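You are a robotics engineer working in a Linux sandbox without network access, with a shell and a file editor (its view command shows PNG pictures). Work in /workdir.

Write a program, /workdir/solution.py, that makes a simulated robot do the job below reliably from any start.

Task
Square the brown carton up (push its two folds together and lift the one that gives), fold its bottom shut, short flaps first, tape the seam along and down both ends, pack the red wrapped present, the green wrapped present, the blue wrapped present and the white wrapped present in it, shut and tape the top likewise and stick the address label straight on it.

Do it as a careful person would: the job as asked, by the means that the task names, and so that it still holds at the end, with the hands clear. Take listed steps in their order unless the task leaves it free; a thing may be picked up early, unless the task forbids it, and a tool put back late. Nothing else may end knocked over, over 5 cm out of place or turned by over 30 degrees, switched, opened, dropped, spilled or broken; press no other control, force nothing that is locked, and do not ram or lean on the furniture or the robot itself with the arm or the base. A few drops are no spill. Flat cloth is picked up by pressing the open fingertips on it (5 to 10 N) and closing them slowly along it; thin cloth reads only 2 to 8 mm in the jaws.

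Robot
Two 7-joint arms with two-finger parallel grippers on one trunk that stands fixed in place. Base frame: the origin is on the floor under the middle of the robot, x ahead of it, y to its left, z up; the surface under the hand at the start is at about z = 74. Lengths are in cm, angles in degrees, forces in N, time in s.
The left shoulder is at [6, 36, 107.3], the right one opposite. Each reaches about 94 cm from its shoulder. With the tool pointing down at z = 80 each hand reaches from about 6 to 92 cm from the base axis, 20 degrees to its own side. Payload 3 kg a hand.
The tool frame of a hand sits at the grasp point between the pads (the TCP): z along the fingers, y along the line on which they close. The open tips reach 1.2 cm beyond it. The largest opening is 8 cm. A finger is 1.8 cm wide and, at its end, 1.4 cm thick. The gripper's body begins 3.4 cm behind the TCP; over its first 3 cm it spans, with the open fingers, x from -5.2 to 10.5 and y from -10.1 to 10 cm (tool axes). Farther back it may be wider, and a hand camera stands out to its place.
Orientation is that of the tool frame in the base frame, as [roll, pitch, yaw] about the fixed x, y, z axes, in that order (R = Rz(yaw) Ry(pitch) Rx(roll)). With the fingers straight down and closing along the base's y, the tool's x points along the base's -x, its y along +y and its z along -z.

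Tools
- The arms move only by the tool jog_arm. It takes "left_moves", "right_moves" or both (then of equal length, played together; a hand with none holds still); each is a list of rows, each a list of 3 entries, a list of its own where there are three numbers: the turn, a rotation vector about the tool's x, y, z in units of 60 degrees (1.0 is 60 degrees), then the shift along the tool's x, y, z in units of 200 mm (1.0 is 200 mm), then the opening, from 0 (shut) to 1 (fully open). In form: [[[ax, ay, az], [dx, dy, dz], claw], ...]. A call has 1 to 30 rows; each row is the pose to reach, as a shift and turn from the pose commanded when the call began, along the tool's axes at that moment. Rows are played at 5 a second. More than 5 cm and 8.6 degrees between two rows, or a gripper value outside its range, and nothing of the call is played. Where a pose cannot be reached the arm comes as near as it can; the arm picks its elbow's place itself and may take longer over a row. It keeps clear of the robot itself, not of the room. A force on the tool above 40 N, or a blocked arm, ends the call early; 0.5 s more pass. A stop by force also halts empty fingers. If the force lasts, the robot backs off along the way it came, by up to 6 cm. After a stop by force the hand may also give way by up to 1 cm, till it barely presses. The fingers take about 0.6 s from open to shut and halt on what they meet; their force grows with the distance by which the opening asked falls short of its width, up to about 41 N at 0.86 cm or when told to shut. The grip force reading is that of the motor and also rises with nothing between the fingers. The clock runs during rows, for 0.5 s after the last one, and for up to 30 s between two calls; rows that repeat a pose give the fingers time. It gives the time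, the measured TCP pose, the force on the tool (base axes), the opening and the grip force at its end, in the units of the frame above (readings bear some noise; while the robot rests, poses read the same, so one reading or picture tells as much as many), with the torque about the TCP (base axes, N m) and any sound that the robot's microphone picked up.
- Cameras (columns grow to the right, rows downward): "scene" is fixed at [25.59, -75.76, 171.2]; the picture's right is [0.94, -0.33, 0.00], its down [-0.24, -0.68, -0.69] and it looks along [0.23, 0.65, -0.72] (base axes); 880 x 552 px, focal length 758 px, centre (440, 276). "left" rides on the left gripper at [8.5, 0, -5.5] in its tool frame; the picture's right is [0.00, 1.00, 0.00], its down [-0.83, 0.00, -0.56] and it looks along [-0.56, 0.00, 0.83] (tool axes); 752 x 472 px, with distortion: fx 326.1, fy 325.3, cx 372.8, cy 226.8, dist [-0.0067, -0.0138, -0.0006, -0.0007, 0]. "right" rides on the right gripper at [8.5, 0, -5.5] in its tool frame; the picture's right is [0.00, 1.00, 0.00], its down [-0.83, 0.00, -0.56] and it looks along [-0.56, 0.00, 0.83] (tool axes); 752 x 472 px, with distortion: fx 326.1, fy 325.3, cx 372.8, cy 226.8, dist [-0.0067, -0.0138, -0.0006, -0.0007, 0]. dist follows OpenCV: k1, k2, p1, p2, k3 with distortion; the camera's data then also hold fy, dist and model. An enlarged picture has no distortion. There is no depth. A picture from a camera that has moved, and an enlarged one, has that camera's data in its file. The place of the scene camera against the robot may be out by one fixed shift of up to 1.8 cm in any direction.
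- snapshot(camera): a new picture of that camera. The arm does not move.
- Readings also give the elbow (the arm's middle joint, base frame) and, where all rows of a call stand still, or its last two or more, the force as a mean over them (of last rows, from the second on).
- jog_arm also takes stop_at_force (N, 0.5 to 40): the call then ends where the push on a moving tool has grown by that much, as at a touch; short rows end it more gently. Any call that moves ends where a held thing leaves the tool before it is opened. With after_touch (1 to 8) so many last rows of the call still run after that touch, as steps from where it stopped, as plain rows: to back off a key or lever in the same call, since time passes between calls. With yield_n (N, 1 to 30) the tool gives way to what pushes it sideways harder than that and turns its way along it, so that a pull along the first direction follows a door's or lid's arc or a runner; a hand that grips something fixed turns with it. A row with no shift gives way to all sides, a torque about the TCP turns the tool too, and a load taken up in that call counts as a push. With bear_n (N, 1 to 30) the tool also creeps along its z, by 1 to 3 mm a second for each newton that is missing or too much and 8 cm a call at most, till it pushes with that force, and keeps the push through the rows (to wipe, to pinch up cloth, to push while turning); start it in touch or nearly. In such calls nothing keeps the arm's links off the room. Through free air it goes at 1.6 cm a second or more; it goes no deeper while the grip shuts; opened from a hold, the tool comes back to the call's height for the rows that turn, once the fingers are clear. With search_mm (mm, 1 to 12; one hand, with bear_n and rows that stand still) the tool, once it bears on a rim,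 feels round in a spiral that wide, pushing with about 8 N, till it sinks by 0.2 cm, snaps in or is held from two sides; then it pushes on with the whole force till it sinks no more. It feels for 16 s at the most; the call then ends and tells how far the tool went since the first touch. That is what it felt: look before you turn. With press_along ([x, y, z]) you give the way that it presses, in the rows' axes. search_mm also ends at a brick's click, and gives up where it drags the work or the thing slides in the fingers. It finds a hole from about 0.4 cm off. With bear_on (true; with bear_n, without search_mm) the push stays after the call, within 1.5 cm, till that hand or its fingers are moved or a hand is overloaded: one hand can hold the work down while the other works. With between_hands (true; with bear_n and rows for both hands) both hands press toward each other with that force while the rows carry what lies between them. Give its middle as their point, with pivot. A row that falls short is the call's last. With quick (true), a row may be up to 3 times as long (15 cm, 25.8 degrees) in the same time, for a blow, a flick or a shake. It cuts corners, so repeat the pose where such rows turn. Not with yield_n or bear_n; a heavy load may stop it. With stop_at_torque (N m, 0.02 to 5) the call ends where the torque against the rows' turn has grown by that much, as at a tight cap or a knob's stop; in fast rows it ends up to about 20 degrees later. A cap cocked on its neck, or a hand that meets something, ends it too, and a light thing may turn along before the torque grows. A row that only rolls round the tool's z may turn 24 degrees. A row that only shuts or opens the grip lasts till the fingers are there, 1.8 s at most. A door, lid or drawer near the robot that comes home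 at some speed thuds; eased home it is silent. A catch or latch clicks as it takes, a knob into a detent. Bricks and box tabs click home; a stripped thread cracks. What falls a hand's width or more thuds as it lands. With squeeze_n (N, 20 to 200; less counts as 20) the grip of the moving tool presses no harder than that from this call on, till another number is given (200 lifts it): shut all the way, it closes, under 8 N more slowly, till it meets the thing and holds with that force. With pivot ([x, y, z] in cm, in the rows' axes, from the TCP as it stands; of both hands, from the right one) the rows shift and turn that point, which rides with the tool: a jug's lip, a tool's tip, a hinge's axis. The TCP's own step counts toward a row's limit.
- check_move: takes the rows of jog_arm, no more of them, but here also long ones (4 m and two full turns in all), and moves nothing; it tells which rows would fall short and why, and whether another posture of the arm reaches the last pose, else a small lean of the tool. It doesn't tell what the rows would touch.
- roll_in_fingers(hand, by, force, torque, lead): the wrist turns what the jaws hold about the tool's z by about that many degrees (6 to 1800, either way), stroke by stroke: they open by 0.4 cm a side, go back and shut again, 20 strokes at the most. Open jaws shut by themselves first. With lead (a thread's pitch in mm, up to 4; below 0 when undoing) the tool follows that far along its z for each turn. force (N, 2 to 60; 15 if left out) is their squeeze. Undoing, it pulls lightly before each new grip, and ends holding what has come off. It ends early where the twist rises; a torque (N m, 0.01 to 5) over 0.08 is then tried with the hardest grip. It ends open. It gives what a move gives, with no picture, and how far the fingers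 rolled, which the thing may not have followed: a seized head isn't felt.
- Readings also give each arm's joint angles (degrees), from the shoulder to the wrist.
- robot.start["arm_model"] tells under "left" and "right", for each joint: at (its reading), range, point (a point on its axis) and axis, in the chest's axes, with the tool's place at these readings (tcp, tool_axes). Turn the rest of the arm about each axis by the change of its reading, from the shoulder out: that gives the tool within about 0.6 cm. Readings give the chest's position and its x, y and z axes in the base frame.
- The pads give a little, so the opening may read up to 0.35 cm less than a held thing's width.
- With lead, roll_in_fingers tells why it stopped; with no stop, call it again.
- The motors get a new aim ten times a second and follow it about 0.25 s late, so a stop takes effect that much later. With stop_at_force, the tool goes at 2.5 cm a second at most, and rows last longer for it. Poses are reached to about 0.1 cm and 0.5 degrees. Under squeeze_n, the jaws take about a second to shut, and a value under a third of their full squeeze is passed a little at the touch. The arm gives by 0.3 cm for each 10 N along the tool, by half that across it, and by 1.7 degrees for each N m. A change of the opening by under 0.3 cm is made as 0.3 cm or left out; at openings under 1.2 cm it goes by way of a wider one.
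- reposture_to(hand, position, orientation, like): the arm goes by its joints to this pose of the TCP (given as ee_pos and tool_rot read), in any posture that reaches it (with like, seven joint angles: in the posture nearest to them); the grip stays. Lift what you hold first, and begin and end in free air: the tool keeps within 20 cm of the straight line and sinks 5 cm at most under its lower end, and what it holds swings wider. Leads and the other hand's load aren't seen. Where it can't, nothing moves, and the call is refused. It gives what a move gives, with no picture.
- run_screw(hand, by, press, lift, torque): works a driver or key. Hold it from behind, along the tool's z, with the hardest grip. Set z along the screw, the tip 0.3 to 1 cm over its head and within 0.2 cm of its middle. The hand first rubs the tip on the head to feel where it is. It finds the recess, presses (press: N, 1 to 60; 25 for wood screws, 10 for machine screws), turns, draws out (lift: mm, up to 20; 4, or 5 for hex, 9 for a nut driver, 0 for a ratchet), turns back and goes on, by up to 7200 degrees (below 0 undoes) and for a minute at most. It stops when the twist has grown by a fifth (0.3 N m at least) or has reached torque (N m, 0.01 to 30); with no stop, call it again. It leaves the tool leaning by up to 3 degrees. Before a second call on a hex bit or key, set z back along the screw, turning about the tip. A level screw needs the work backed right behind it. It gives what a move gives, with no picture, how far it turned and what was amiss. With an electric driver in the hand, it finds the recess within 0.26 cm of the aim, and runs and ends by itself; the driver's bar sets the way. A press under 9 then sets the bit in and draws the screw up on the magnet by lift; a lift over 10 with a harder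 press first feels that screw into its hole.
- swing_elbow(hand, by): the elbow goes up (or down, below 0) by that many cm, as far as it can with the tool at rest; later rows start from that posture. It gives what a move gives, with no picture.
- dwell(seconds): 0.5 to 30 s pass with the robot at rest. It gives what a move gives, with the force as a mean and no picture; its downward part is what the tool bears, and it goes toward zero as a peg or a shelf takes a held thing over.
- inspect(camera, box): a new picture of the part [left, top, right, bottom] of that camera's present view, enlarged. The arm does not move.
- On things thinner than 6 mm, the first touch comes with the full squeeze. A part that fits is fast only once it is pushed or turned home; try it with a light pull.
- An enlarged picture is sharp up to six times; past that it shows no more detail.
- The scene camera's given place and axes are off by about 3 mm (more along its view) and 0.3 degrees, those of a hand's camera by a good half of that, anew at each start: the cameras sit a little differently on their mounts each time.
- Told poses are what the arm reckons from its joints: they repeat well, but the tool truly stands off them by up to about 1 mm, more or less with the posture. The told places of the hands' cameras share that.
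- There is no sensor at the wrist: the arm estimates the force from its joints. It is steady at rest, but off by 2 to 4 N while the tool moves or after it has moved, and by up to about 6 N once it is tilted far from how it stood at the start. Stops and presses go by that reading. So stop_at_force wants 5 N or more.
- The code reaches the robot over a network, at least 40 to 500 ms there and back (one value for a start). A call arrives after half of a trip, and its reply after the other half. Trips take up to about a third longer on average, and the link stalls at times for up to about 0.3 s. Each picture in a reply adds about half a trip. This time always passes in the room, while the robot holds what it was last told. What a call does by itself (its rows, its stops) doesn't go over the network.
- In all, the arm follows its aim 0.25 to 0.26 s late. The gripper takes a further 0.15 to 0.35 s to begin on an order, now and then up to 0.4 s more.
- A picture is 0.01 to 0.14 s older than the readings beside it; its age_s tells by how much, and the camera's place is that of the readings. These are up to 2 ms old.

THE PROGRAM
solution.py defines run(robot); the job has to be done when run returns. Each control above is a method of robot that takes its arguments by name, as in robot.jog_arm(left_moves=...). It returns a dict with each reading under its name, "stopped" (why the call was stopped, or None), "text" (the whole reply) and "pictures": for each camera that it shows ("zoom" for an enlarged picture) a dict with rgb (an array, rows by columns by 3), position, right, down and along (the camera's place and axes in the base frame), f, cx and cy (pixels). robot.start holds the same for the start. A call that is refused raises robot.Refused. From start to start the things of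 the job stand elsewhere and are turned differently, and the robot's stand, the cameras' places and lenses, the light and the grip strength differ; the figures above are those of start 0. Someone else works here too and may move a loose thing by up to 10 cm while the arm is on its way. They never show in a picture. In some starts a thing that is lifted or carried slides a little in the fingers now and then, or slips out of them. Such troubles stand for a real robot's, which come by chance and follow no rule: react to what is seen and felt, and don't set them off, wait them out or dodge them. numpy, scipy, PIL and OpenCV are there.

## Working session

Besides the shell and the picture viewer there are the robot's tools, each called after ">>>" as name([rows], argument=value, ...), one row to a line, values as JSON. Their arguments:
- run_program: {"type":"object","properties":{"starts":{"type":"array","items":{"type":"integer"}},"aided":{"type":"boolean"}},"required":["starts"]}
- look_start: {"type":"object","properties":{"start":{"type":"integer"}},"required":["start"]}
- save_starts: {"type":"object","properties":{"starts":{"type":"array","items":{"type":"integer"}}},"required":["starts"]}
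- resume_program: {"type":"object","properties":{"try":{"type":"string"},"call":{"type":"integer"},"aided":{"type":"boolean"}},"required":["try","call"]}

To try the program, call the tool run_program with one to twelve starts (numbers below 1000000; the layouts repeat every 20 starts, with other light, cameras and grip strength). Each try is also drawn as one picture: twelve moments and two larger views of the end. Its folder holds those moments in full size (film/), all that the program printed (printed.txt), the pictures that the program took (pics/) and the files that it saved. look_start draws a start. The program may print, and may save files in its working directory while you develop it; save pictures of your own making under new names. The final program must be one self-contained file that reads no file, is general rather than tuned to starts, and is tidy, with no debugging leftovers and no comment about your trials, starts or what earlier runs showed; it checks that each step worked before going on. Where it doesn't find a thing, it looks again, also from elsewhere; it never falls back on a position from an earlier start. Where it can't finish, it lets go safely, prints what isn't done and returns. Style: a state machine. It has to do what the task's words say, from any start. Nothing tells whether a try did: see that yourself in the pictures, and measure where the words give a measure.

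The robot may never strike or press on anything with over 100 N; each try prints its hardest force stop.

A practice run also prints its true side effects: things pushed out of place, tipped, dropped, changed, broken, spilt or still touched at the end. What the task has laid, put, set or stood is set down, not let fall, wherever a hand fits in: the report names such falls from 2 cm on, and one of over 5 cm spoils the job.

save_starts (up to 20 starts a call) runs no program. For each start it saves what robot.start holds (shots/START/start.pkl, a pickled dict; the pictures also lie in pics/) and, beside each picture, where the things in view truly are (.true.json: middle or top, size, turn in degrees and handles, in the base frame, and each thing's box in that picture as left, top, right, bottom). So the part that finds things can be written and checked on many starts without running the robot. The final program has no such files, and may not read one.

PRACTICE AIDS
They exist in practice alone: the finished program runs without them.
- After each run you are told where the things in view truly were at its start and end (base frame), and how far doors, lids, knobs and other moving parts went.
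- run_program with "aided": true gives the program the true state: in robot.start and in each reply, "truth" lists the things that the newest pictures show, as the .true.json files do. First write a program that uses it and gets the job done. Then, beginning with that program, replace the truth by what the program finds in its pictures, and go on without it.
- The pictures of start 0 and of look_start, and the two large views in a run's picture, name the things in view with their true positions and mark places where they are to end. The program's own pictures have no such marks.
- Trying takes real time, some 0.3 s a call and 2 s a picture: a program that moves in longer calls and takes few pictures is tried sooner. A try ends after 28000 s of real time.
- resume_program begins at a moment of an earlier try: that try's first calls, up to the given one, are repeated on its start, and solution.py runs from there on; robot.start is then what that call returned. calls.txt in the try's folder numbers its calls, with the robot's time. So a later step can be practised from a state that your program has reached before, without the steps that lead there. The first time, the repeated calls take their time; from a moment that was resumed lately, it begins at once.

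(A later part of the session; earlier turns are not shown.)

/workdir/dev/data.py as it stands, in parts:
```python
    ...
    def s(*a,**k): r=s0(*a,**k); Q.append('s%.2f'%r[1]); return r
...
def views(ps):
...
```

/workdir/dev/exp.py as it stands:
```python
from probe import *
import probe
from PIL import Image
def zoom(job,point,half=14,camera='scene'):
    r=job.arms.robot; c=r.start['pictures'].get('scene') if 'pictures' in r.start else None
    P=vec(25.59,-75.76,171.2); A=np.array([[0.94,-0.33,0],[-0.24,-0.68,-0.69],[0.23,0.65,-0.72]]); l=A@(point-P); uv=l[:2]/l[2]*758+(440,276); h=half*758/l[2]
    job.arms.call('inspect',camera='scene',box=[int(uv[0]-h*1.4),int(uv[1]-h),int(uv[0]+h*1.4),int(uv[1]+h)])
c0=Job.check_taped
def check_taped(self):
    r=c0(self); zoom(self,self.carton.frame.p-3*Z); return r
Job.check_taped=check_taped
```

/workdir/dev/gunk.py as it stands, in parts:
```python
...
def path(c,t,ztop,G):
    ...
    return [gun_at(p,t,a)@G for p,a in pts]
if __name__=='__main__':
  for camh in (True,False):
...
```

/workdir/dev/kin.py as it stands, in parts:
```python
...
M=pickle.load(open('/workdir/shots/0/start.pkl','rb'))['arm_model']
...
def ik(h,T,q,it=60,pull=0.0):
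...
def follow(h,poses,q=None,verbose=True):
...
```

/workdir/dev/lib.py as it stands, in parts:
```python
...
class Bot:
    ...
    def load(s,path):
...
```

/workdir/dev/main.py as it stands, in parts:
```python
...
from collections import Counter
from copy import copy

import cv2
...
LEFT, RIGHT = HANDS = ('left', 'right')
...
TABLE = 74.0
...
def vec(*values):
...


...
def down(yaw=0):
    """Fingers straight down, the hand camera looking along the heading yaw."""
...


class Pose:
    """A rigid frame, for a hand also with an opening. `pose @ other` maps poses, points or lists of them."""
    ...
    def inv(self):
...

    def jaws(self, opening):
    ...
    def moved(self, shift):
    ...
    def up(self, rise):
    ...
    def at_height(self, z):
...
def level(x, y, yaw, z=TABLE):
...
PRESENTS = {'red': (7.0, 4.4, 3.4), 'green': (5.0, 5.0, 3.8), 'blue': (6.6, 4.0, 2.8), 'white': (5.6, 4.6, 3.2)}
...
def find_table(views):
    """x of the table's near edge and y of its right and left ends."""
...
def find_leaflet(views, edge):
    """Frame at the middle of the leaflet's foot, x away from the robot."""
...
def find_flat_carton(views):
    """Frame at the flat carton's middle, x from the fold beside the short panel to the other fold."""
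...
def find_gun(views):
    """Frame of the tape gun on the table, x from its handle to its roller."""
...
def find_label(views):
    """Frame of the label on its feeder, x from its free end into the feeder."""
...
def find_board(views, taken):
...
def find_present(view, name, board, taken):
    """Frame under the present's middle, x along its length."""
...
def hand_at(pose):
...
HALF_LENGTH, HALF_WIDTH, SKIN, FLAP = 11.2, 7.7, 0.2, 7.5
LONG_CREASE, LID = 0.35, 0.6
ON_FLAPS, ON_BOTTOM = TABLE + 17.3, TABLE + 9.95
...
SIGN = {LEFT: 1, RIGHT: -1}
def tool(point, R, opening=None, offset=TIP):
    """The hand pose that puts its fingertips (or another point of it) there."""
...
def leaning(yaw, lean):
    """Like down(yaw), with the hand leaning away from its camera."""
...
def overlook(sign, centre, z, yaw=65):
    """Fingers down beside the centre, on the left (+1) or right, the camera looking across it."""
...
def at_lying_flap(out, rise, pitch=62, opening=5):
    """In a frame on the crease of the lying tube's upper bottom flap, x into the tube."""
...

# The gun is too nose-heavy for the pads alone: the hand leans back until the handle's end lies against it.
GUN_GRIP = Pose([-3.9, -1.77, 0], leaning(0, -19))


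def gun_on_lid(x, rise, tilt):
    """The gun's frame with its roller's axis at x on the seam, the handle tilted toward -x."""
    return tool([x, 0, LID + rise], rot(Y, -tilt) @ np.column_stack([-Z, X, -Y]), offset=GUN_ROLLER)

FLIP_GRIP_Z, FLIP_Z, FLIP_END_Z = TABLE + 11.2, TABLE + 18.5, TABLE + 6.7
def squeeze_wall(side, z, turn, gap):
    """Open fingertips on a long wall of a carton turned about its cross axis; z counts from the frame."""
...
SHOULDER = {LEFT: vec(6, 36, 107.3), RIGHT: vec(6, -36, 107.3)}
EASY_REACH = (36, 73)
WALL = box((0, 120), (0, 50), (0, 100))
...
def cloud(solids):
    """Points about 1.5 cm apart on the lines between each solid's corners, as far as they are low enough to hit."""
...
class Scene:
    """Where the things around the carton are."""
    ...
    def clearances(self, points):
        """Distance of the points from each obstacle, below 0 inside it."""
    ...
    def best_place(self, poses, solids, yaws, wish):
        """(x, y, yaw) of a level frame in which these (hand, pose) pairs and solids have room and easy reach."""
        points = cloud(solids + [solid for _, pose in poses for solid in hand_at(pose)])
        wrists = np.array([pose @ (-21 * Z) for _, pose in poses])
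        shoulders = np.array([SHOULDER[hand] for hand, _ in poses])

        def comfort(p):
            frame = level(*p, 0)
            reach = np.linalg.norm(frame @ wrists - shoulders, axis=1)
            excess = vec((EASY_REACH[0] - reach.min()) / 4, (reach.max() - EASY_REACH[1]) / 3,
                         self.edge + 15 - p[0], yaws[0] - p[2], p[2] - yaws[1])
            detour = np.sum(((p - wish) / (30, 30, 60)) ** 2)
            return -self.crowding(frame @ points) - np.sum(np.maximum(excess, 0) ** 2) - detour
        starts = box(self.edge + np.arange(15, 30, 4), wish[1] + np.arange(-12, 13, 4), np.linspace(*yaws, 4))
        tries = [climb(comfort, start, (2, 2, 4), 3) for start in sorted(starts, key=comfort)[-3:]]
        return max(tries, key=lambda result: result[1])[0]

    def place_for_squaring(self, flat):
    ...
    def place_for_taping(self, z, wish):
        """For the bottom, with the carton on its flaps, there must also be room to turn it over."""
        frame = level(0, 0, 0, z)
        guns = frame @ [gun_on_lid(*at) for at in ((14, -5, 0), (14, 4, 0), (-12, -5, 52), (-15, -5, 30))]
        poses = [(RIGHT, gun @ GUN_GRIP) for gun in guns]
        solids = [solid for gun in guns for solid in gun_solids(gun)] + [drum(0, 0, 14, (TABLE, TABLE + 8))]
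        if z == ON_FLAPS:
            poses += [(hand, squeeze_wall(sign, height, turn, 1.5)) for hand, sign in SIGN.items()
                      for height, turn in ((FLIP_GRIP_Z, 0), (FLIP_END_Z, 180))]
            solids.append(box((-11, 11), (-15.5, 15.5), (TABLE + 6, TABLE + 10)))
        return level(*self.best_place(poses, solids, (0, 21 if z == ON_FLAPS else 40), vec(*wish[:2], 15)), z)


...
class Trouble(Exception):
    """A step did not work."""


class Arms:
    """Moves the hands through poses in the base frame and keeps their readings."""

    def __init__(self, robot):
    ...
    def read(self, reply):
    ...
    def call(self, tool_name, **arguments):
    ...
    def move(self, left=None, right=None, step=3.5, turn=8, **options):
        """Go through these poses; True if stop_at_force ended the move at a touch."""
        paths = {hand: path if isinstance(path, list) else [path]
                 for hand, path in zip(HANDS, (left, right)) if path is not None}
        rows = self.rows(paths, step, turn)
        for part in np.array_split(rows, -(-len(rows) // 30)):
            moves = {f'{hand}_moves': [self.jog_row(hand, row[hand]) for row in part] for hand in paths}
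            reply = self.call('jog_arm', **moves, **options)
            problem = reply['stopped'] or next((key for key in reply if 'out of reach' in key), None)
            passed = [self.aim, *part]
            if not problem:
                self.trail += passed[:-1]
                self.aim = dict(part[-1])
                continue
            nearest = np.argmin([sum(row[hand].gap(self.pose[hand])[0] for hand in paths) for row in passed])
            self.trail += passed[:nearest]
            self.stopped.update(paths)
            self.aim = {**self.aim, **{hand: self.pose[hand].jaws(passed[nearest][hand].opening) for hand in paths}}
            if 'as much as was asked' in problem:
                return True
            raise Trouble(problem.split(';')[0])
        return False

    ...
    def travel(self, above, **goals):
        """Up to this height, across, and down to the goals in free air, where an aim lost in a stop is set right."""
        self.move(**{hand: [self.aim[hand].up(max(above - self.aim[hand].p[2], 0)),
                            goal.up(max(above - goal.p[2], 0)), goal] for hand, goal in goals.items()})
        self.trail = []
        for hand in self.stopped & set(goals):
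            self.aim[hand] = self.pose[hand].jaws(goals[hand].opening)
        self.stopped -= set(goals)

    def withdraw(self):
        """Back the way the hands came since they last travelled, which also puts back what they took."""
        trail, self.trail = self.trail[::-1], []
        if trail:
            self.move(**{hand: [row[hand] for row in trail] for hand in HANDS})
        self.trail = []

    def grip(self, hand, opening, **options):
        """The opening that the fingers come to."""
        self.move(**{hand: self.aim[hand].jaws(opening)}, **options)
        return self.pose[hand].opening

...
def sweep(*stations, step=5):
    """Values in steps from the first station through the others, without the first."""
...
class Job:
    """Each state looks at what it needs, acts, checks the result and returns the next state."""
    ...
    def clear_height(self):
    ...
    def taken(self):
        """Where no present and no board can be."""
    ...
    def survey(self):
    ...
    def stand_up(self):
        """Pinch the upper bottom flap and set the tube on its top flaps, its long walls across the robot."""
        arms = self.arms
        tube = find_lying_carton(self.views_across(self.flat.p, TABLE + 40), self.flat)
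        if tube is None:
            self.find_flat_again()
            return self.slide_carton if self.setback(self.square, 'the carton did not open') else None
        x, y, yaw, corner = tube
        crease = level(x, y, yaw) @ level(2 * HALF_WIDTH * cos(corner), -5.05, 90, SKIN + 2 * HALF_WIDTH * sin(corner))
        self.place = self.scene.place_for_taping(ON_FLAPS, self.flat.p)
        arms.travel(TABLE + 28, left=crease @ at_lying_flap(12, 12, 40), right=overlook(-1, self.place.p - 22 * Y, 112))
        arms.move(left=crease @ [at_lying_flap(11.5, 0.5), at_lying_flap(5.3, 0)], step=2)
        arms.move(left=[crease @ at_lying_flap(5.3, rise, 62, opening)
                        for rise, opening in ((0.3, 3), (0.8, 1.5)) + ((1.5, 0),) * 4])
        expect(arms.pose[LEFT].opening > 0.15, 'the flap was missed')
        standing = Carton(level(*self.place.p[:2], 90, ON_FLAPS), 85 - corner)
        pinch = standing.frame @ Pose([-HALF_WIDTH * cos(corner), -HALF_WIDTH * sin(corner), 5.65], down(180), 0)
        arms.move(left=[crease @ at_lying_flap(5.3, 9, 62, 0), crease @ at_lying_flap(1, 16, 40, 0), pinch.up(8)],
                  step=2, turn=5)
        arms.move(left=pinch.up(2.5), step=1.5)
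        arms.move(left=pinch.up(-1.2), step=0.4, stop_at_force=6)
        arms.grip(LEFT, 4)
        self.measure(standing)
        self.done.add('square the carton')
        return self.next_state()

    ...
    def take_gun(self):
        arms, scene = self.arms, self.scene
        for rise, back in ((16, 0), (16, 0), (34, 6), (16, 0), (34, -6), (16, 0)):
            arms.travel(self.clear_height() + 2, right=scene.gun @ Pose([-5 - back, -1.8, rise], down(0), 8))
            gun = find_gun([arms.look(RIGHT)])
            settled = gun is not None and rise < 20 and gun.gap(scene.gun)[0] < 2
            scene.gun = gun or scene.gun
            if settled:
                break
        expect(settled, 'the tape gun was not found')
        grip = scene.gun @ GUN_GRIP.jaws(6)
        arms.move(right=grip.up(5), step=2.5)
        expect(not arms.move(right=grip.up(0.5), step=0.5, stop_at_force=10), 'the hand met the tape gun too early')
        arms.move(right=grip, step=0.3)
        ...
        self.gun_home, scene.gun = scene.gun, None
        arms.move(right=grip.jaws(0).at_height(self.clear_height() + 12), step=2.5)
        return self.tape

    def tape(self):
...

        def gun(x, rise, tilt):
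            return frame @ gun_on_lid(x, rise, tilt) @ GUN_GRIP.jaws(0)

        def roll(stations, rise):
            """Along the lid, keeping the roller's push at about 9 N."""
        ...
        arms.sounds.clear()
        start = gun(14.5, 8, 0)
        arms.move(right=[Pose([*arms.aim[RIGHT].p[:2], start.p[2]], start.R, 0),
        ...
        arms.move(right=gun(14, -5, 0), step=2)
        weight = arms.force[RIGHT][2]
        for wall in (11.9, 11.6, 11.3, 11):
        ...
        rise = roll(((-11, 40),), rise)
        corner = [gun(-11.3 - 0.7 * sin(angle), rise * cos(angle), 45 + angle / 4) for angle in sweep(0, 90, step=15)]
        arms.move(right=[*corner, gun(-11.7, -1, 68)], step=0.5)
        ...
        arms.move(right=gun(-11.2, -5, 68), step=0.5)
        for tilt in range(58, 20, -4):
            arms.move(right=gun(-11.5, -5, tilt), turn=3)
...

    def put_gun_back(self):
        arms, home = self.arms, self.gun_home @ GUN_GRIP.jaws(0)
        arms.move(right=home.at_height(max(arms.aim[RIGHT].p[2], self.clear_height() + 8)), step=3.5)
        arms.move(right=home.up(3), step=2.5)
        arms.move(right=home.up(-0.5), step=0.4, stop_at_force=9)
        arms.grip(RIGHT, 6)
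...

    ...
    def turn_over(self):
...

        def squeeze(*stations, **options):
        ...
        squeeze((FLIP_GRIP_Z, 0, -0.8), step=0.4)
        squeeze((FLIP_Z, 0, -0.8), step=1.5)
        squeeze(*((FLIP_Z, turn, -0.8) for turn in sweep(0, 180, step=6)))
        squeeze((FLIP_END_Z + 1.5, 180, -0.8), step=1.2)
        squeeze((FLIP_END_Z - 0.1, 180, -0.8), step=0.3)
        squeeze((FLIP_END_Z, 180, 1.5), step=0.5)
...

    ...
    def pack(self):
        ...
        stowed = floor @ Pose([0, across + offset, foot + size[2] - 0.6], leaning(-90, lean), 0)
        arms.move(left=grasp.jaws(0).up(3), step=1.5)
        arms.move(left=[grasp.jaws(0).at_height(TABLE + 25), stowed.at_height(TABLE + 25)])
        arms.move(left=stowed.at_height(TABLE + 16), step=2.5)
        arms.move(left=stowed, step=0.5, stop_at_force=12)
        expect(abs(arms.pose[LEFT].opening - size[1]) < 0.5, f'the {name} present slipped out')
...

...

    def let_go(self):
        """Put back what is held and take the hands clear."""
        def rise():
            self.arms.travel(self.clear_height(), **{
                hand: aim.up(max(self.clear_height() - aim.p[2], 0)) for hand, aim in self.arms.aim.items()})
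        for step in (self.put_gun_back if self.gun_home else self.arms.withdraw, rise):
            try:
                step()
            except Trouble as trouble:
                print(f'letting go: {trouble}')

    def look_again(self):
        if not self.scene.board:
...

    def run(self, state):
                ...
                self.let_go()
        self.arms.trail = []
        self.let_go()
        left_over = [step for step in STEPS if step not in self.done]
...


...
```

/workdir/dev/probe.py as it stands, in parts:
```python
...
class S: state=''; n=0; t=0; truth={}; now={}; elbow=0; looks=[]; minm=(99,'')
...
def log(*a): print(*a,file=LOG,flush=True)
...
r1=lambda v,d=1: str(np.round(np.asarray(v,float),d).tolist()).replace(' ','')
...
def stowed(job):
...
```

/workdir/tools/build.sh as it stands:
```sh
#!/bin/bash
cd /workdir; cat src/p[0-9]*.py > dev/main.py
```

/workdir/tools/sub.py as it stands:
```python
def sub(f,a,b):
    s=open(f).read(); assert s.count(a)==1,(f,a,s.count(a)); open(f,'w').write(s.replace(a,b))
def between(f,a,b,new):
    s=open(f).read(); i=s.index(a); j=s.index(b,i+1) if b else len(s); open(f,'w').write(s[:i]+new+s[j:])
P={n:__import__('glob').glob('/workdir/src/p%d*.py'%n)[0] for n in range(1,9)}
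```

View /workdir/runs/054_start3/pics/152_zoom.png

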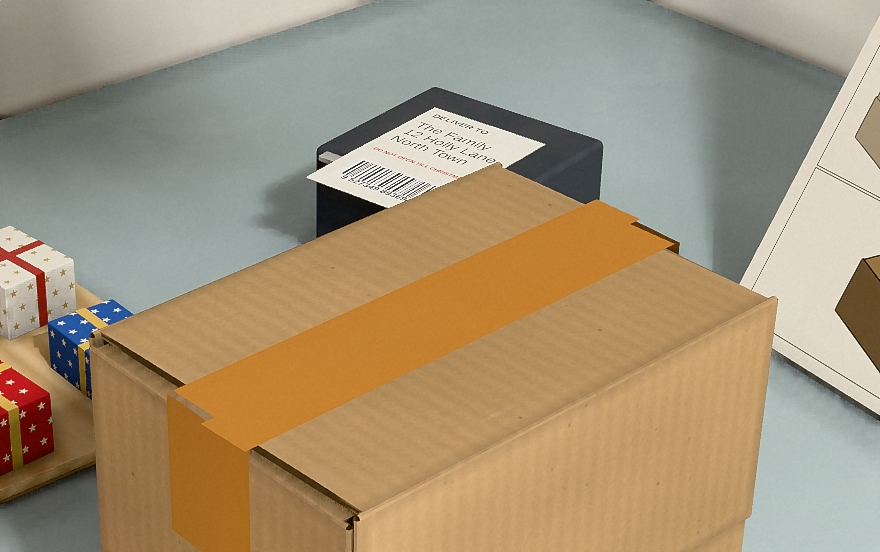

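```bash
cd /workdir; ls /tmp/*.py /tmp/*.pkl 2>/dev/null; cat dev/kin.py; sed -n 1,22p dev/data.py; sed -n 31,62p dev/data.py | cut -c1-160; ls runs | grep "^04[123]" | tr '\n' ' '
```

```text
/tmp/a.py
/tmp/c.py
/tmp/d.py
/tmp/e.py
/tmp/ed.py
/tmp/g.py
/tmp/k.py
/tmp/k2.py
/tmp/k3.py
/tmp/pl.py
/tmp/v.py
from lib import *
import pickle
M=pickle.load(open('/workdir/shots/0/start.pkl','rb'))['arm_model']
CH=vec(0,0,107.28)
def rod(a,t):
    K=np.array([[0,-a[2],a[1]],[a[2],0,-a[0]],[-a[1],a[0],0]]); return np.eye(3)+np.sin(t)*K+(1-np.cos(t))*K@K
def fk(h,q):
    m=M[h]; R=np.eye(3); p=np.zeros(3); A=[];P=[]
    for i in range(7):
        a=unit(m['axis'][i]); c=np.array(m['point'][i]); A.append(R@a); P.append(R@c+p+CH)
        Q=rod(a,np.radians(q[i]-m['at'][i])); p=p+R@(c-Q@c); R=R@Q
    return Pose(R@np.array(m['tcp'])+p+CH,R@np.array(m['tool_axes']).T),np.array(A),np.array(P)
def ik(h,T,q,it=60,pull=0.0):
    q=np.array(q,float); lo,hi=np.array(M[h]['range']).T; mid=(lo+hi)/2; half=(hi-lo)/2
    for k in range(it):
        F,A,P=fk(h,q); e=np.r_[(T.p-F.p)/20,np.radians(rotvec(T.R@F.R.T))]
        if np.abs(e).max()<2e-4 and k>2: break
        J=np.vstack([np.cross(A,F.p-P).T/20,A.T])
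        u=(q-mid)/half; w=1/(1+ 30*np.abs(u)**8); Jw=J*w
        Ji=Jw.T@np.linalg.inv(Jw@J.T+1e-4*np.eye(6))
        g=-0.05*np.sign(u)*np.abs(u)**7*(k<it-15)
        d=Ji@e+(np.eye(7)-Ji@J)@g; d*=min(1,0.25/max(np.abs(d).max(),1e-9))
        q=np.clip(q+np.degrees(d),lo,hi)
    F,_,P=fk(h,q); return q,F.gap(T),np.min(np.minimum(q-lo,hi-q)),P
def follow(h,poses,q=None,verbose=True):
    q=np.array(M[h]['at']) if q is None else q; cur=fk(h,q)[0]; worst=(0,0,999)
    for T in poses:
        d,a=cur.gap(T); n=int(max(1,d/5,a/10)); w=[0,0,999]
        for k in range(1,n+1):
            q,g,m,P=ik(h,cur.toward(T,k/n),q); w=[max(w[0],g[0]),max(w[1],g[1]),min(w[2],m)]
        cur=T; worst=(max(worst[0],w[0]),max(worst[1],w[1]),min(worst[2],w[2]))
        if verbose: print(h[0],T,np.round(q).astype(int).tolist(),'err %.1f %.1f margin %.0f'%tuple(w),'elbow',P[3].round().tolist(),'wrist',P[5].round().tolist())
    return q,worst
import glob, json, re, numpy as np, cam
def things(path):
    try: T=json.load(open(path.replace('.png','.true.json')))['things']
    except FileNotFoundError: return {}
    return {t['name']+(str(t['size'][0]) if t['name']=='wrapped present' else ''):t for t in T}
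def survey():
    out=[]
    for d in sorted(glob.glob('/workdir/runs/04[123]_*')):
        n=int(d.split('start')[1])
        if n==21: continue
        ps=sorted(glob.glob(d+'/pics/*.png')); T={}
        for p in ps+glob.glob(f'/workdir/shots/{n%20}/pics/*.png'): T={**things(p),**T}
        out.append((n,[p for p in ps if not p.split('/')[-1].startswith('000')],T))
    return sorted(out,key=lambda o:o[0]%20)
GUN={20:(58.5,-38.0,10),41:(55.8,-45.9,26),22:(60.8,-35.4,10),23:(69.9,-32.0,-6),25:(60.9,-42.9,13),26:(57.2,-46.2,25),28:(47.6,-45.4,9),30:(63.5,-43.0,10),31:(55.4,-42.8,5),33:(54.6,-33.0,29),34:(59.6,-40.8,-9),35:(50.7,-34.9,6),37:(42.6,-40.3,12),38:(53.5,-38.0,10)}
import main as M, cv2
def grow(s,m): c=s.mean(0); return s+m*np.sign(s-c)
CAMP=M.Pose([8.5,0,-5.5],np.column_stack([[0,1,0],[-0.8268,0,-0.5625],[-0.5625,0,0.8268]]))
def view(path,opening=8):
    c=cam.load(path); T=M.Pose(c['position'],np.column_stack([c['right'],c['down'],c['along']]))@CAMP.inv()
    v=M.View(c,[T@grow(s,0.25) for s in M.hand_solids(opening)[:3]]); v.tool=T; v.path=path; return v
def draw(v,solids,col=(0,255,0),im=None):
Q=[]
def spy():
    s0,f0=M.spot,M.fit
    def s(*a,**k): r=s0(*a,**k); Q.append('s%.2f'%r[1]); return r
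    def f(*a,**k): r=f0(*a,**k); Q.append('m%.2f'%r[1]); return r
    c0=M.climb
    def c(*a,**k): r=c0(*a,**k); Q.append('c%.2f'%r[1]) if abs(r[1])<3 else 0; return r
    M.spot,M.fit,M.climb=s,f,c
def q(): r='['+' '.join(Q)+']'; Q.clear(); return r
def views(ps):
    V=[view(p) for p in ps]; tc=[V[0].table_colour(),V[1].table_colour()]
    for i,v in enumerate(V): v.balance(tc[i%2])
    return V
def gray(e): return cv2.cvtColor(np.uint8(np.clip(e*127+127,0,255)),cv2.COLOR_GRAY2BGR)
import pickle, os
def look(run,n):
    """The View of snapshot call n of that run, as the program had it."""
    d=pickle.load(open(f'{run}/look_{n}.pkl','rb')); h=d['hand']
    for p in sorted(glob.glob(f'{run}/pics/*_{h}.json')):
        if np.abs(np.array(json.load(open(p))['position'])-d['position']).max()<0.02 and int(os.path.basename(p)[:3])>=min(n,d.get('pic',n))*(not d.get('resumed
    else: return None
    o='left' if h=='right' else 'right'; p=p[:-4]+'png'
    v=M.View(cam.load(p),M.hand_at(d['pose'][h])[:3]+M.hand_at(d['pose'][o])+d['hidden']); v.balance(d['colour']); v.path=p; v.truth=d['truth']; return v
def fits(pattern):
    for f in sorted(glob.glob('/workdir/runs/'+pattern+'/fit_*.pkl'),key=lambda f:(os.path.dirname(f),int(f.split('_')[-1][:-4]))):
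        d=pickle.load(open(f,'rb')); d['run']=os.path.dirname(f); d['tag']=f.split('/')[-2].replace('start','')+'#'+f.split('_')[-1][:-4]; yield d
def true_flaps(d):
    """true (long +1,-1, short +1,-1) upper flap angles in the fitted frame, and the true centre there"""
    T=d['truth']; K=d['got'].frame; end='bottom' if T['brown carton front bottom flap']['centre'][2]>T['brown carton front wall' if 'brown carton front wall' in
    w={n:K.inv()@M.vec(*T['brown carton'+('' if n=='front' else f' {n} wall')]['centre']) for n in('front','back','left','right')}
    a=lambda n:T.get(f'brown carton {n} {end} flap',{}).get('now',np.nan)
    return [a(n) for n in sorted(('front','back'),key=lambda n:-w[n][1])]+[a(n) for n in sorted(('left','right'),key=lambda n:-w[n][0])],(w['front']+w['back'])/
041_start20 041_start21 041_start22 041_start23 042_start24 042_start25 042_start26 042_start27 042_start28 042_start29 042_start30 042_start31 042_start32 042_start33 042_start34 042_start35 043_start36 043_start37 043_start38 043_start39 043_start41 
```

```bash
cd /workdir; cat /tmp/pl.py | cut -c1-220; cat > tools/scenes.py <<'EOF'
# builds the program's Scene + flat for all 20 layouts from the survey pictures -> /workdir/dev/scenes.pkl
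import sys; sys.path.insert(0,'/workdir/dev')
from data import *
from main import *
out={}
for n,ps,T in survey():
    V=views(ps[:2]); s=Scene(); j=Job.__new__(Job); j.scene=s; j.carton=None
    s.edge,s.right_end,s.left_end=find_table(V); s.leaflet,s.gun=find_leaflet(V,s.edge),find_gun(V); s.label=s.feeder=find_label(V); j.flat=find_flat_carton(V)
    s.board=find_board(V,j.taken()); s.presents={k:find_present(V[0],k,s.board,j.taken()) for k in PRESENTS}
    out[n%20]=(s,j.flat)
pickle.dump(out,open('/workdir/dev/scenes.pkl','wb'))
EOF
time python3 tools/scenes.py
```

```text
import sys,time,pickle; sys.path.insert(0,'/workdir/dev')
import kin, lib, numpy as np
from main import *
import main
W=pickle.load(open('/workdir/dev/worlds.pkl','rb'))
L=lambda P: lib.Pose(P.p,P.R)
def start(h,c):
    P=overlook(SIGN[h],c,112); return kin.ik(h,L(P),[0,10,20 if h==LEFT else 0,115,0,55,-50 if h==LEFT else -65],it=100)[0]
def chk(h,c,ps):
    q,w=kin.follow(h,[L(p) for p in ps],start(h,c),verbose=False); return '%s%.0f'%('!' if w[0]>.2 or w[1]>1 else '',w[2])
last={}
c0=Scene.crowding
def cr(self,p): last['p']=p; return c0(self,p)
b0=Scene.best_place
def bp(self,poses,solids,yaws,wish):
    p=b0(self,poses,solids,yaws,wish); pts=level(*p,0)@cloud(solids + [solid for _, pose in poses for solid in hand_at(pose)]); c=self.clearances(pts)
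    names=['feed','lab','board','gh','groll','gnose']+list(self.presents)+['leaf','wall']
    last['s']='%s c%.1f %s'%(p.round().astype(int).tolist(),c.min(),names[c.argmin()]); return p
Scene.best_place=bp
for n,w in sorted(W.items()):
    t=time.time(); s=Scene(); s.edge,s.right_end,s.left_end=w['tab']; s.leaflet,s.gun,s.label,s.feeder,s.board=w['leaf'],w['gun'],w['lab'],w['lab'],w['board']; s.presents=w['P']
    for F in [s.leaflet,s.gun,s.label,s.board,*s.presents.values(),w['flat']]: F.opening=None
    f=w['flat']; p=s.place_for_squaring(f); o=['%d e%.0f l%.0f flat%s ->'%(n,s.edge,s.leaflet.p[0],vec(*f.p[:2],f.yaw).round().astype(int).tolist()),last['s']]
    F=level(*p); o.append(chk(LEFT,p,F@[beside_fold(1,0),folds_opened(1,135,78,42),level(-1,-17,90,26)@Pose([0,0,0],rot(Y,-40)@down(-90)),level(-1,-17,90,14)@Pose([0,0,0],rot(Y,-62)@down(-90))]))
    tape=[gun_on_lid(*a)@GUN_GRIP for a in ((14.5,8,0),(12,-5,0),(12,1,0),(2,1,0),(-6,1,20),(-11.4,1,40),(-12,-5,52),(-12,-5,36),(-15,-5,30))]
    for z in (ON_FLAPS,ON_BOTTOM):
        p=s.place_for_taping(z,p); o+=['|',last['s'],chk(RIGHT,p,[Pose([p[0],-40,108],down(0))]+level(*p,z)@tape)]
        if z==ON_FLAPS: o+=[chk(h,p,level(*p,0)@[squeeze_wall(SIGN[h],z,t,g) for z,t,g in ((100,0,4),(85,0,0),(92.5,0,0),(92.5,60,0),(92.5,120,0),(92.5,180,0),(80.7,180,0),(100,180,8))]) for h in HANDS]
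    print(*o,'%.0fs'%(time.time()-t),flush=True)
real	0m35.709s
user	0m35.801s
sys	0m0.593s
```

```bash
cd /workdir; cat > /tmp/ed.py <<'EOF'
from sub import *
sub(P[6],"((14, -5, 0), (14, 4, 0), (-12, -5, 52), (-15, -5, 30))","((14, -5, 0), (14, 4, 0), (-12, -5, 68), (-15, -5, 30))")
sub(P[6],"return level(*self.best_place(poses, solids, (0, 21 if z == ON_FLAPS else 40), vec(*wish[:2], 15)), z)","turn = 21 if z == ON_FLAPS else 35\n        return level(*self.best_place(poses, solids, (-turn, turn), vec(*wish[:2], 0)), z)")
sub(P[6],"np.linspace(*yaws, 4)","np.linspace(*yaws, 5)")
sub(P[6],"EASY_REACH = (36, 73)","EASY_REACH = (34, 73)")
EOF
cd tools; python3 -c "import sys; sys.path.insert(0,'.'); exec(open('/tmp/ed.py').read())"; bash build.sh; cd ..
cat > tools/plan.py <<'EOF'
import sys,time,pickle; sys.path.insert(0,'/workdir/dev')
import kin, lib, numpy as np
from main import *
W=pickle.load(open('/workdir/dev/scenes.pkl','rb'))
L=lambda P: lib.Pose(P.p,P.R)
def start(h,c):
    P=overlook(SIGN[h],c,112); return kin.ik(h,L(P),[0,10,20 if h==LEFT else 0,115,0,55,-50 if h==LEFT else -65],it=100)[0]
def chk(h,c,ps):
    q,w=kin.follow(h,[L(p) for p in ps],start(h,c),verbose=False); return '%s%.0f'%('!' if w[0]>.2 or w[1]>1 else '',w[2])
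last={}
b0=Scene.best_place
def bp(self,poses,solids,yaws,wish):
    p=b0(self,poses,solids,yaws,wish); pts=level(*p,0)@cloud(solids + [solid for _, pose in poses for solid in hand_at(pose)]); c=self.clearances(pts)
    names=['feed','lab','board','gh','groll','gnose']+list(self.presents)+['wall','leaf']
    r=[np.linalg.norm(level(*p,0)@P@(-21*Z)-SHOULDER[h]) for h,P in poses]
    last['s']='%s c%.1f %s r%.0f-%.0f'%(str(p.round().astype(int).tolist()).replace(' ',''),c.min(),names[c.argmin()],min(r),max(r)); return p
Scene.best_place=bp
if __name__=='__main__':
  for n,(s,f) in sorted(W.items()):
    t=time.time(); p=s.place_for_squaring(f); o=['%d e%.0f'%(n,s.edge)]; p=p.p
    tape=[gun_on_lid(*a)@GUN_GRIP for a in ((14.5,8,0),(12,-5,0),(12,1,0),(2,1,0),(-6,1,20),(-11.4,1,40),(-12,-1,68),(-11.5,-5,68),(-12,-5,36),(-15,-5,30))]
    for z in (ON_FLAPS,ON_BOTTOM):
        if z==ON_BOTTOM: s.presents={}
        F=s.place_for_taping(z,p); p=F.p; o+=['|',last['s'],chk(RIGHT,p,[Pose([p[0],-40,108],down(0))]+F@tape)]
        if z==ON_FLAPS: o+=[chk(h,p,F.at_height(0)@[squeeze_wall(SIGN[h],z,t,g) for z,t,g in ((100,0,4),(85,0,0),(92.5,0,0),(92.5,60,0),(92.5,120,0),(92.5,180,0),(80.7,180,0),(100,180,8))]) for h in HANDS]
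    print(*o,flush=True)
EOF
time python3 tools/plan.py
```

```text
0 e34 | [50,0,-21] c2.1 feed r30-59 !0 37 12 | [56,4,-12] c2.9 board r34-65 !0
1 e29 | [54,-14,21] c2.1 leaf r27-74 0 20 40 | [50,-18,31] c2.7 leaf r34-70 12
2 e34 | [53,-2,-21] c1.9 lab r29-62 !0 44 16 | [56,-2,-28] c2.6 board r34-57 !0
3 e44 | [59,0,-20] c2.4 feed r34-68 !0 47 28 | [61,2,-10] c7.2 board r34-70 1
4 e34 | [57,-16,21] c2.4 groll r29-75 6 19 43 | [56,-24,18] c3.3 groll r34-73 12
5 e34 | [56,-12,21] c2.3 groll r28-76 2 24 44 | [52,-14,31] c3.5 leaf r34-73 12
6 e29 | [56,-14,21] c2.5 groll r29-75 4 22 43 | [53,-19,27] c2.9 leaf r34-72 12
7 e40 | [55,-5,-21] c2.1 lab r28-65 !0 50 20 | [60,-1,-18] c3.0 board r34-65 !0
8 e29 | [54,-19,21] c1.4 groll r28-73 4 14 38 | [50,-20,29] c2.9 leaf r34-70 12
9 e40 | [56,-17,21] c2.3 groll r29-75 6 18 42 | [56,-24,20] c4.6 groll r34-73 12
10 e39 | [56,-13,21] c2.3 groll r28-76 3 24 43 | [63,-8,-24] c2.6 leaf r34-66 !0
11 e30 | [56,-13,21] c2.3 groll r28-75 3 23 43 | [53,-16,29] c2.6 leaf r34-73 12
12 e35 | [57,-17,21] c2.3 groll r30-76 6 19 43 | [53,-17,28] c3.4 leaf r34-73 12
13 e29 | [46,3,-21] c2.4 feed r31-56 !0 30 7 | [53,6,-12] c3.1 board r34-64 !0
14 e34 | [51,4,-20] c2.7 feed r34-60 !0 38 16 | [54,6,-9] c3.7 board r34-65 !0
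15 e29 | [56,-9,21] c1.5 groll r27-76 0 25 44 | [57,-4,-30] c2.5 leaf r34-57 !0
16 e29 | [57,-14,21] c2.3 groll r29-76 5 23 44 | [54,-19,26] c3.8 leaf r34-73 12
17 e24 | [39,0,-21] c1.9 board r27-50 !0 21 2 | [46,1,-29] c2.5 board r33-48 !0
18 e29 | [45,-2,-21] c2.0 blue r26-55 !0 30 3 | [47,0,-31] c5.1 board r34-48 !0
19 e30 | [55,-19,21] c2.2 groll r29-74 5 16 41 | [51,-22,27] c2.4 leaf r34-70 12
real	0m55.851s
user	0m55.635s
sys	0m0.293s
```

```bash
cd /workdir; cat > /tmp/br.py <<'EOF'
import sys,pickle; sys.path.insert(0,'/workdir/dev')
import kin, lib, numpy as np
from main import *
L=lambda P: lib.Pose(P.p,P.R)
lo,hi=np.array(kin.M[RIGHT]['range']).T
rng=np.random.default_rng(0)
def sols(P,n=60):
    out=[]
    for k in range(n):
        q,g,m,PP=kin.ik(RIGHT,L(P),lo+(hi-lo)*rng.uniform(0.15,0.85,7),it=80)
        if g[0]<0.1 and g[1]<0.5 and not any(np.abs(q-o[0]).max()<25 for o in out): out.append((q,m,PP[3]))
    return sorted(out,key=lambda o:-o[1])
for c in ((54,-14,15),):
    F=level(*c,ON_FLAPS)
    for a in ((14,-5,0),(0,1,10),(-12,-3,68)):
        print(c,a)
        for q,m,e in sols(F@gun_on_lid(*a)@GUN_GRIP)[:9]: print('   ',q.round().astype(int).tolist(),round(m),e.round().astype(int).tolist())
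EOF
time python3 /tmp/br.py
```

```text
(54, -14, 15) (14, -5, 0)
    [23, 38, -24, 84, 81, 96, 57] 61 [31, -29, 127]
    [-7, 37, 18, 85, 61, 82, 61] 58 [31, -36, 128]
    [-30, 48, 52, 87, 38, 69, 70] 49 [32, -44, 125]
    [46, 52, -60, 84, 105, 114, 58] 47 [30, -21, 123]
    [-130, -60, 110, 84, 115, 121, 60] 34 [30, -19, 121]
    [141, -60, -111, 88, 19, 63, 80] 23 [33, -48, 120]
    [-144, -44, 138, 83, 91, 104, 57] 20 [30, -25, 126]
    [54, 81, -90, 87, 144, 135, 71] 18 [31, -16, 112]
(54, -14, 15) (0, 1, 10)
    [-97, -45, 83, 124, 99, 124, 40] 50 [17, -15, 130]
    [83, 48, -98, 124, 100, 126, 40] 50 [17, -15, 129]
    [-98, -8, 99, 124, 75, 92, 41] 50 [15, -31, 138]
    [67, 3, -64, 124, 72, 87, 42] 50 [15, -34, 139]
    [24, 1, -20, 125, 71, 86, 43] 49 [15, -35, 139]
    [-8, 1, 12, 125, 70, 85, 43] 49 [15, -36, 139]
    [-36, 2, 41, 125, 70, 84, 43] 49 [15, -36, 139]
    [-63, 3, 68, 125, 68, 82, 44] 49 [15, -37, 139]
    [100, -28, -88, 127, 50, 64, 53] 47 [17, -49, 135]
(54, -14, 15) (-12, -3, 68)
    [-98, 71, 67, 158, -163, -32, -198] 1 [9, -68, 114]
    [82, -72, -113, 158, -164, -32, -197] 0 [9, -68, 114]
real	0m5.417s
user	0m5.421s
sys	0m0.076s
```

```bash
cd /workdir; cat >> /tmp/br.py <<'EOF'
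EOF
python3 - <<'EOF'
src=open('/tmp/br.py').read().split('for c in')[0]
exec(src)
for cx,cy in ((55,-10),(46,-12),(60,-2)):
  for H in (45,30,15,0,-30,-60,-90,-120):
    F=level(cx,cy,H,ON_FLAPS)
    path=[L(F@gun_on_lid(*a)@GUN_GRIP) for a in ((14,-5,0),(12,1,0),(2,1,0),(-6,1,20),(-11.4,1,40),(-12,-1,62),(-11.5,-5,62),(-12,-5,36))]
    best=None
    for q,m,e in sols(F@gun_on_lid(14,-5,0)@GUN_GRIP,14)[:4]:
        q2,w=kin.follow(RIGHT,path[1:6],q,verbose=False); q3,w2=kin.follow(RIGHT,path[6:],q2,verbose=False)
        mm=min(w[2],w2[2],m) if max(w[0],w2[0])<0.2 and max(w[1],w2[1])<1 else -1
        if best is None or mm>best[0]: best=(round(mm),q.round().astype(int).tolist(),q2.round().astype(int).tolist())
    print(cx,cy,H,best,flush=True)
EOF
```

```text
55 -10 45 (30, [20, 65, -12, 36, 74, 116, 68], [17, -1, -35, 143, 46, 108, -37])
55 -10 30 (16, [-135, -69, 110, 63, 122, 127, 66], [-92, -59, 74, 158, 77, 148, -51])
55 -10 15 (-1, [4, 39, 9, 80, 66, 82, 62], [-15, -40, 16, 174, 90, 92, -24])
55 -10 0 (2, [41, 38, -44, 94, 97, 90, 58], [85, -68, -66, 172, 141, 11, -87])
55 -10 -30 (-1, [-34, 18, 45, 118, 92, 41, 50], [-8, -99, 100, 156, 164, 31, 53])
55 -10 -60 (15, [99, -69, -93, 130, -149, 16, -101], [132, 25, -71, 131, -107, 41, -91])
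55 -10 -90 (17, [70, -34, -61, 154, -147, 40, -52], [80, 35, -24, 97, -81, 66, -115])
55 -10 -120 (12, [1, -30, 30, 162, -90, 43, -46], [44, 71, 30, 37, -106, 106, -136])
46 -12 45 (19, [-120, -59, 110, 82, 102, 135, 48], [-87, -25, 62, 154, 44, 123, -56])
46 -12 30 (4, [-25, 40, 50, 96, 42, 76, 63], [-87, -62, 64, 170, 60, 148, -63])
46 -12 15 (-1, [33, 25, -27, 104, 80, 91, 52], [-26, -99, 3, 174, 83, 116, 22])
46 -12 0 (-1, [29, 17, -24, 115, 84, 78, 51], [164, -99, 164, 174, 34, 178, 119])
46 -12 -30 (-1, [97, -29, -86, 135, 87, 27, 44], [11, -95, 103, 160, 159, 15, 60])
46 -12 -60 (14, [82, -79, -90, 148, -144, 21, -115], [134, 3, -58, 142, -106, 65, -98])
46 -12 -90 (5, [45, -46, -43, 169, -145, 36, -55], [55, 25, 15, 110, -91, 86, -109])
46 -12 -120 (-1, [-33, -63, 85, 155, 160, -23, 102], [-103, -68, 159, 42, 121, -33, 49])
60 -2 45 None
60 -2 30 None
60 -2 15 (5, [-1, 60, 33, 53, 45, 74, 78], [-24, -31, 43, 169, 110, 89, -24])
60 -2 0 (10, [-133, -55, 125, 76, 114, 93, 69], [-92, 31, 130, 163, 139, 37, -59])
60 -2 -30 (0, [-50, 90, 86, 105, -72, 15, -200], [-40, 11, 100, 145, -156, 49, -88])
60 -2 -60 (17, [-65, 73, 86, 120, -147, 23, -104], [8, 41, 65, 117, -133, 81, -118])
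60 -2 -90 (25, [-90, 17, 110, 141, -139, 39, -44], [-89, -63, 126, 71, -44, 53, -134])
60 -2 -120 (-1, [7, -12, 32, 147, -88, 57, -46], [35, 84, 78, 37, -160, 115, -144])
```

```bash
cd /workdir; cat > /tmp/ed.py <<'EOF'
from sub import *
sub(P[5],'''# The gun is too nose-heavy for the pads alone: the hand leans back until the handle's end lies against it.
GUN_GRIP = Pose([-3.9, -1.77, 0], leaning(0, -19))


def gun_on_lid(x, rise, tilt):
    """The gun's frame with its roller's axis at x on the seam, the handle tilted toward -x."""
    return tool([x, 0, LID + rise],''','''GUN_GRIP = Pose([-4.1, -1.77, 0], leaning(0, 8))
GUN_BESIDE_WALL = -(HALF_WIDTH + SKIN + 2.8)


def gun_on_lid(x, rise, tilt, y=0):
    """The gun's frame with its roller's axis at x on the seam, the handle tilted toward -x."""
    return tool([x, y, LID + rise],''')
sub(P[6],"((14, -5, 0), (14, 4, 0), (-12, -5, 68), (-15, -5, 30))]","((0, -3.5, 0, GUN_BESIDE_WALL - 12), (14, -5, 0), (14, 4, 0),\n                                                   (-12, -5, 66), (-15, -5, 30))]")
sub(P[6],"turn = 21 if z == ON_FLAPS else 35\n        return level(*self.best_place(poses, solids, (-turn, turn), vec(*wish[:2], 0)), z)","return level(*self.best_place(poses, solids, (0, 21 if z == ON_FLAPS else 28), vec(*wish[:2], 15)), z)")
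sub(P[6],"np.linspace(*yaws, 5)","np.linspace(*yaws, 4)")
sub(P[6],"EASY_REACH = (34, 73)","EASY_REACH = (36, 73)")
sub(P[6],"        poses = [(RIGHT, gun @ GUN_GRIP) for gun in guns]\n        solids = [solid for gun in guns for solid","        poses = [(RIGHT, gun @ GUN_GRIP) for gun in guns]\n        solids = [solid for gun in guns[1:] for solid")
sub(P[8],'''        def gun(x, rise, tilt):
            return frame @ gun_on_lid(x, rise, tilt) @ GUN_GRIP.jaws(0)
''','''        def gun(*station):
            return frame @ gun_on_lid(*station) @ GUN_GRIP.jaws(0)
''')
between(P[8],"        start = gun(14.5, 8, 0)","        weight = arms","""        start = gun(0, 8, 0, GUN_BESIDE_WALL - 12)
        arms.move(right=[Pose([*arms.aim[RIGHT].p[:2], start.p[2]], start.R, 0), start])
        arms.move(right=gun(0, -3.5, 0, GUN_BESIDE_WALL - 12), step=2.5)
        arms.move(right=gun(0, -3.5, 0, GUN_BESIDE_WALL), step=0.8)
        arms.move(right=[gun(0, -3.5, 0, GUN_BESIDE_WALL - 1.5), gun(2, 4, 0, GUN_BESIDE_WALL - 1.5), gun(14.5, 4, 0),
                         gun(14, -5, 0)], step=2)
""")
s=open(P[8]).read().replace(", 68)",", 66)").replace("45 + angle / 4","44 + angle / 4").replace("range(58, 20, -4)","range(50, 20, -4)"); open(P[8],'w').write(s)
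sub(P[8],"        arms.move(right=home.up(3), step=2.5)\n        arms.move(right=home.up(-0.5), step=0.4, stop_at_force=9)","        arms.move(right=home.up(12), step=2.5)\n        arms.move(right=home.up(1.5), step=1)\n        arms.move(right=home.up(-0.5), step=0.3, stop_at_force=9)")
sub(P[8],"        arms.move(right=grip.jaws(0).at_height(self.clear_height() + 12), step=2.5)","        arms.move(right=grip.jaws(0).up(11), step=1.2)\n        arms.move(right=grip.jaws(0).at_height(self.clear_height() + 12))")
EOF
cd tools; python3 -c "import sys; sys.path.insert(0,'.'); exec(open('/tmp/ed.py').read())"; bash build.sh; cd ..; sed -i 's/(-12,-1,68),(-11.5,-5,68)/(-12,-1,66),(-11.5,-5,66)/; s/((14.5,8,0),/((0,8,0,-22.7),(0,-3.5,0,-22.7),(0,-3.5,0,-10.7),(14.5,4,0),/' tools/plan.py; time python3 tools/plan.py
```

```text
0 e34 | [54,-7,21] c2.5 groll r35-74 15 22 42 | [53,-7,19] c4.7 leaf r36-73 15
1 e29 | [51,-14,21] c2.4 leaf r32-70 13 17 35 | [48,-19,24] c2.7 leaf r36-68 17
2 e34 | [60,-1,0] c2.7 board r35-73 14 47 46 | [57,-4,8] c3.4 leaf r36-73 14
3 e44 | [60,0,0] c2.6 red r35-74 15 47 47 | [59,-1,0] c9.8 groll r37-73 17
4 e34 | [55,-16,21] c2.4 groll r36-73 19 17 40 | [55,-16,15] c5.0 leaf r36-72 16
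5 e34 | [54,-13,21] c2.3 leaf r35-72 16 21 39 | [53,-14,19] c2.5 leaf r36-72 16
6 e29 | [54,-14,21] c2.3 leaf r35-73 18 21 40 | [51,-14,22] c2.6 leaf r36-71 16
7 e40 | [55,-14,21] c2.5 groll r35-73 18 21 40 | [55,-14,15] c8.3 leaf r36-73 16
8 e29 | [52,-17,21] c2.4 leaf r33-70 15 14 35 | [49,-18,24] c2.6 leaf r36-69 17
9 e40 | [55,-16,21] c2.7 groll r36-73 19 19 40 | [55,-16,15] c5.5 leaf r36-72 16
10 e39 | [55,-14,21] c2.4 groll r36-73 18 21 41 | [55,-14,16] c7.9 leaf r36-73 16
11 e30 | [54,-12,21] c2.5 leaf r35-73 16 21 40 | [50,-12,25] c2.9 leaf r36-71 17
12 e35 | [54,-7,21] c2.5 leaf r34-73 14 21 40 | [50,-7,26] c2.7 leaf r36-72 15
13 e29 | [52,1,21] c2.7 groll r34-74 13 15 42 | [52,5,12] c3.5 leaf r36-73 14
14 e34 | [55,-11,21] c2.5 groll r35-74 17 23 41 | [54,-12,17] c3.5 leaf r36-73 15
15 e29 | [54,-8,21] c1.5 groll r35-74 16 23 41 | [52,-9,22] c2.5 leaf r36-72 15
16 e29 | [55,-14,21] c2.5 groll r36-73 19 22 41 | [54,-14,18] c2.7 leaf r36-72 16
17 e24 | [50,-11,21] c2.0 leaf r31-69 10 20 34 | [47,-16,28] c2.6 leaf r36-68 17
18 e29 | [53,-7,21] c2.1 leaf r34-73 14 20 40 | [51,-11,23] c2.5 leaf r36-71 15
19 e30 | [52,-19,21] c2.2 groll r34-70 17 12 35 | [49,-21,22] c2.4 leaf r36-68 17
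real	0m59.108s
user	0m58.002s
sys	0m0.367s
```

```bash
cd /workdir; grep -h "left the" runs/048_start5/log.txt | cut -c1-400; cat > /tmp/ed.py <<'EOF'
from sub import *
sub(P[1],"from copy import copy\n","from contextlib import contextmanager\nfrom copy import copy\n")
sub(P[7],'''    """A step did not work."""
''','''    """A step did not work."""


class Slip(Trouble):
    """What a hand carried has left it."""
''')
sub(P[7],"            raise Trouble(problem.split(';')[0])","            raise (Slip if 'left the tool' in problem else Trouble)(problem.split(';')[0])")
sub(P[7],"        self.trail = []\n        for hand in self.stopped","        for hand in self.stopped")
between(P[7],"    def withdraw(self):","    def grip(",'''    @contextmanager
    def carrying(self):
        """Should a move fail in here, what the hands still hold is taken back the way it came."""
        self.trail = []
        try:
            yield
        except Trouble as trouble:
            if self.trail and not isinstance(trouble, Slip):
                self.move(**{hand: [row[hand] for row in self.trail[::-1]] for hand in HANDS}, stop_at_force=15)
            raise

    def withdraw(self, hand, height):
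        """Open the fingers if they hold something, feel back along them and rise to this height."""
        aim, width = self.aim[hand], self.pose[hand].opening
        if aim.p[2] < height - 1:
            if aim.opening < width - 0.1:
                self.grip(hand, width + 1.5)
            self.move(**{hand: self.aim[hand].moved(-4 * aim.R[:, 2])}, stop_at_force=15)
            self.move(**{hand: self.aim[hand].up(max(height - self.aim[hand].p[2], 0))}, step=1.5)

''')
between(P[8],"    def let_go(self):","    def look_again",'''    def let_go(self):
        """Put the gun back if it is held and take the hands clear."""
        for hand in HANDS:
            try:
                if hand == RIGHT and self.gun_home:
                    self.put_gun_back()
                self.arms.withdraw(hand, self.clear_height())
            except Trouble as trouble:
                print(f'letting go: {trouble}')

''')
sub(P[8],"        self.arms.trail = []\n","")
sub(P[8],'''        arms.move(left=[crease @ at_lying_flap(5.3, 9, 62, 0), crease @ at_lying_flap(1, 16, 40, 0), pinch.up(8)],
                  step=2, turn=5)
        arms.move(left=pinch.up(2.5), step=1.5)
''','''        with arms.carrying():
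            arms.move(left=[crease @ at_lying_flap(5.3, 9, 62, 0), crease @ at_lying_flap(1, 16, 40, 0), pinch.up(8)],
                      step=2, turn=5)
            arms.move(left=pinch.up(2.5), step=1.5)
''')
sub(P[8],'''        squeeze((FLIP_Z, 0, -0.8), step=1.5)
        squeeze(*((FLIP_Z, turn, -0.8) for turn in sweep(0, 180, step=6)))
        squeeze((FLIP_END_Z + 1.5, 180, -0.8), step=1.2)
''','''        with arms.carrying():
            squeeze((FLIP_Z, 0, -0.8), step=1.5)
            squeeze(*((FLIP_Z, turn, -0.8) for turn in sweep(0, 180, step=6)))
            squeeze((FLIP_END_Z + 1.5, 180, -0.8), step=1.2)
''')
sub(P[8],'''        arms.move(left=grasp.jaws(0).up(3), step=1.5)
        arms.move(left=[grasp.jaws(0).at_height(TABLE + 25), stowed.at_height(TABLE + 25)])
        arms.move(left=stowed.at_height(TABLE + 16), step=2.5)
''','''        with arms.carrying():
            arms.move(left=grasp.jaws(0).up(3), step=1.5)
            arms.move(left=[grasp.jaws(0).at_height(TABLE + 25), stowed.at_height(TABLE + 25)])
            arms.move(left=stowed.at_height(TABLE + 16), step=2.5)
''')
sub(P[8],"        arms.move(right=home.at_height(max(arms.aim[RIGHT].p[2], self.clear_height() + 8)), step=3.5)\n","        arms.travel(self.clear_height() + 12, right=home.at_height(self.clear_height() + 12))\n")
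EOF
cd tools; python3 -c "import sys; sys.path.insert(0,'.'); exec(open('/tmp/ed.py').read())"; bash build.sh; cd ..
cat >> dev/exp.py <<'EOF'
m0=Arms.move
def move(self,*a,**k):
    r=m0(self,*a,**k)
    if S.state=='tape' and k.get('step') in (2.5,0.8,2) and 'right' in k and 'left' not in k or S.state=='check_taped' and k.get('step')==2.5:
        self.call('snapshot',camera='scene'); t=S.now.get('red tape gun')
        if t:
            G=(self.pose[RIGHT]@GUN_GRIP.inv()).inv(); h,c=G@vec(*t['handles'][0]),G@vec(*t['centre']); log('in hand',r1(h),r1(c),'droop %.1f'%np.degrees(np.arctan2(h[2]-c[2],c[0]-h[0])))
    return r
Arms.move=move
EOF
```

```text
#143 t322  pack:1359 | l[53.0,30.8,95.6] F[-1,0,0] o3.19 q[-13,1,23,134,-15,55,-43] stopped in row 5 (left hand): the held thing left the tool; the commanded pose is now the measured one
== #143 ['pack:1359'] stopped in row 5 (left hand): the held thing left the tool; the commanded pose is now the measured one
== TROUBLE #143 pack stopped in row 5 (left hand): the held thing left the tool
```

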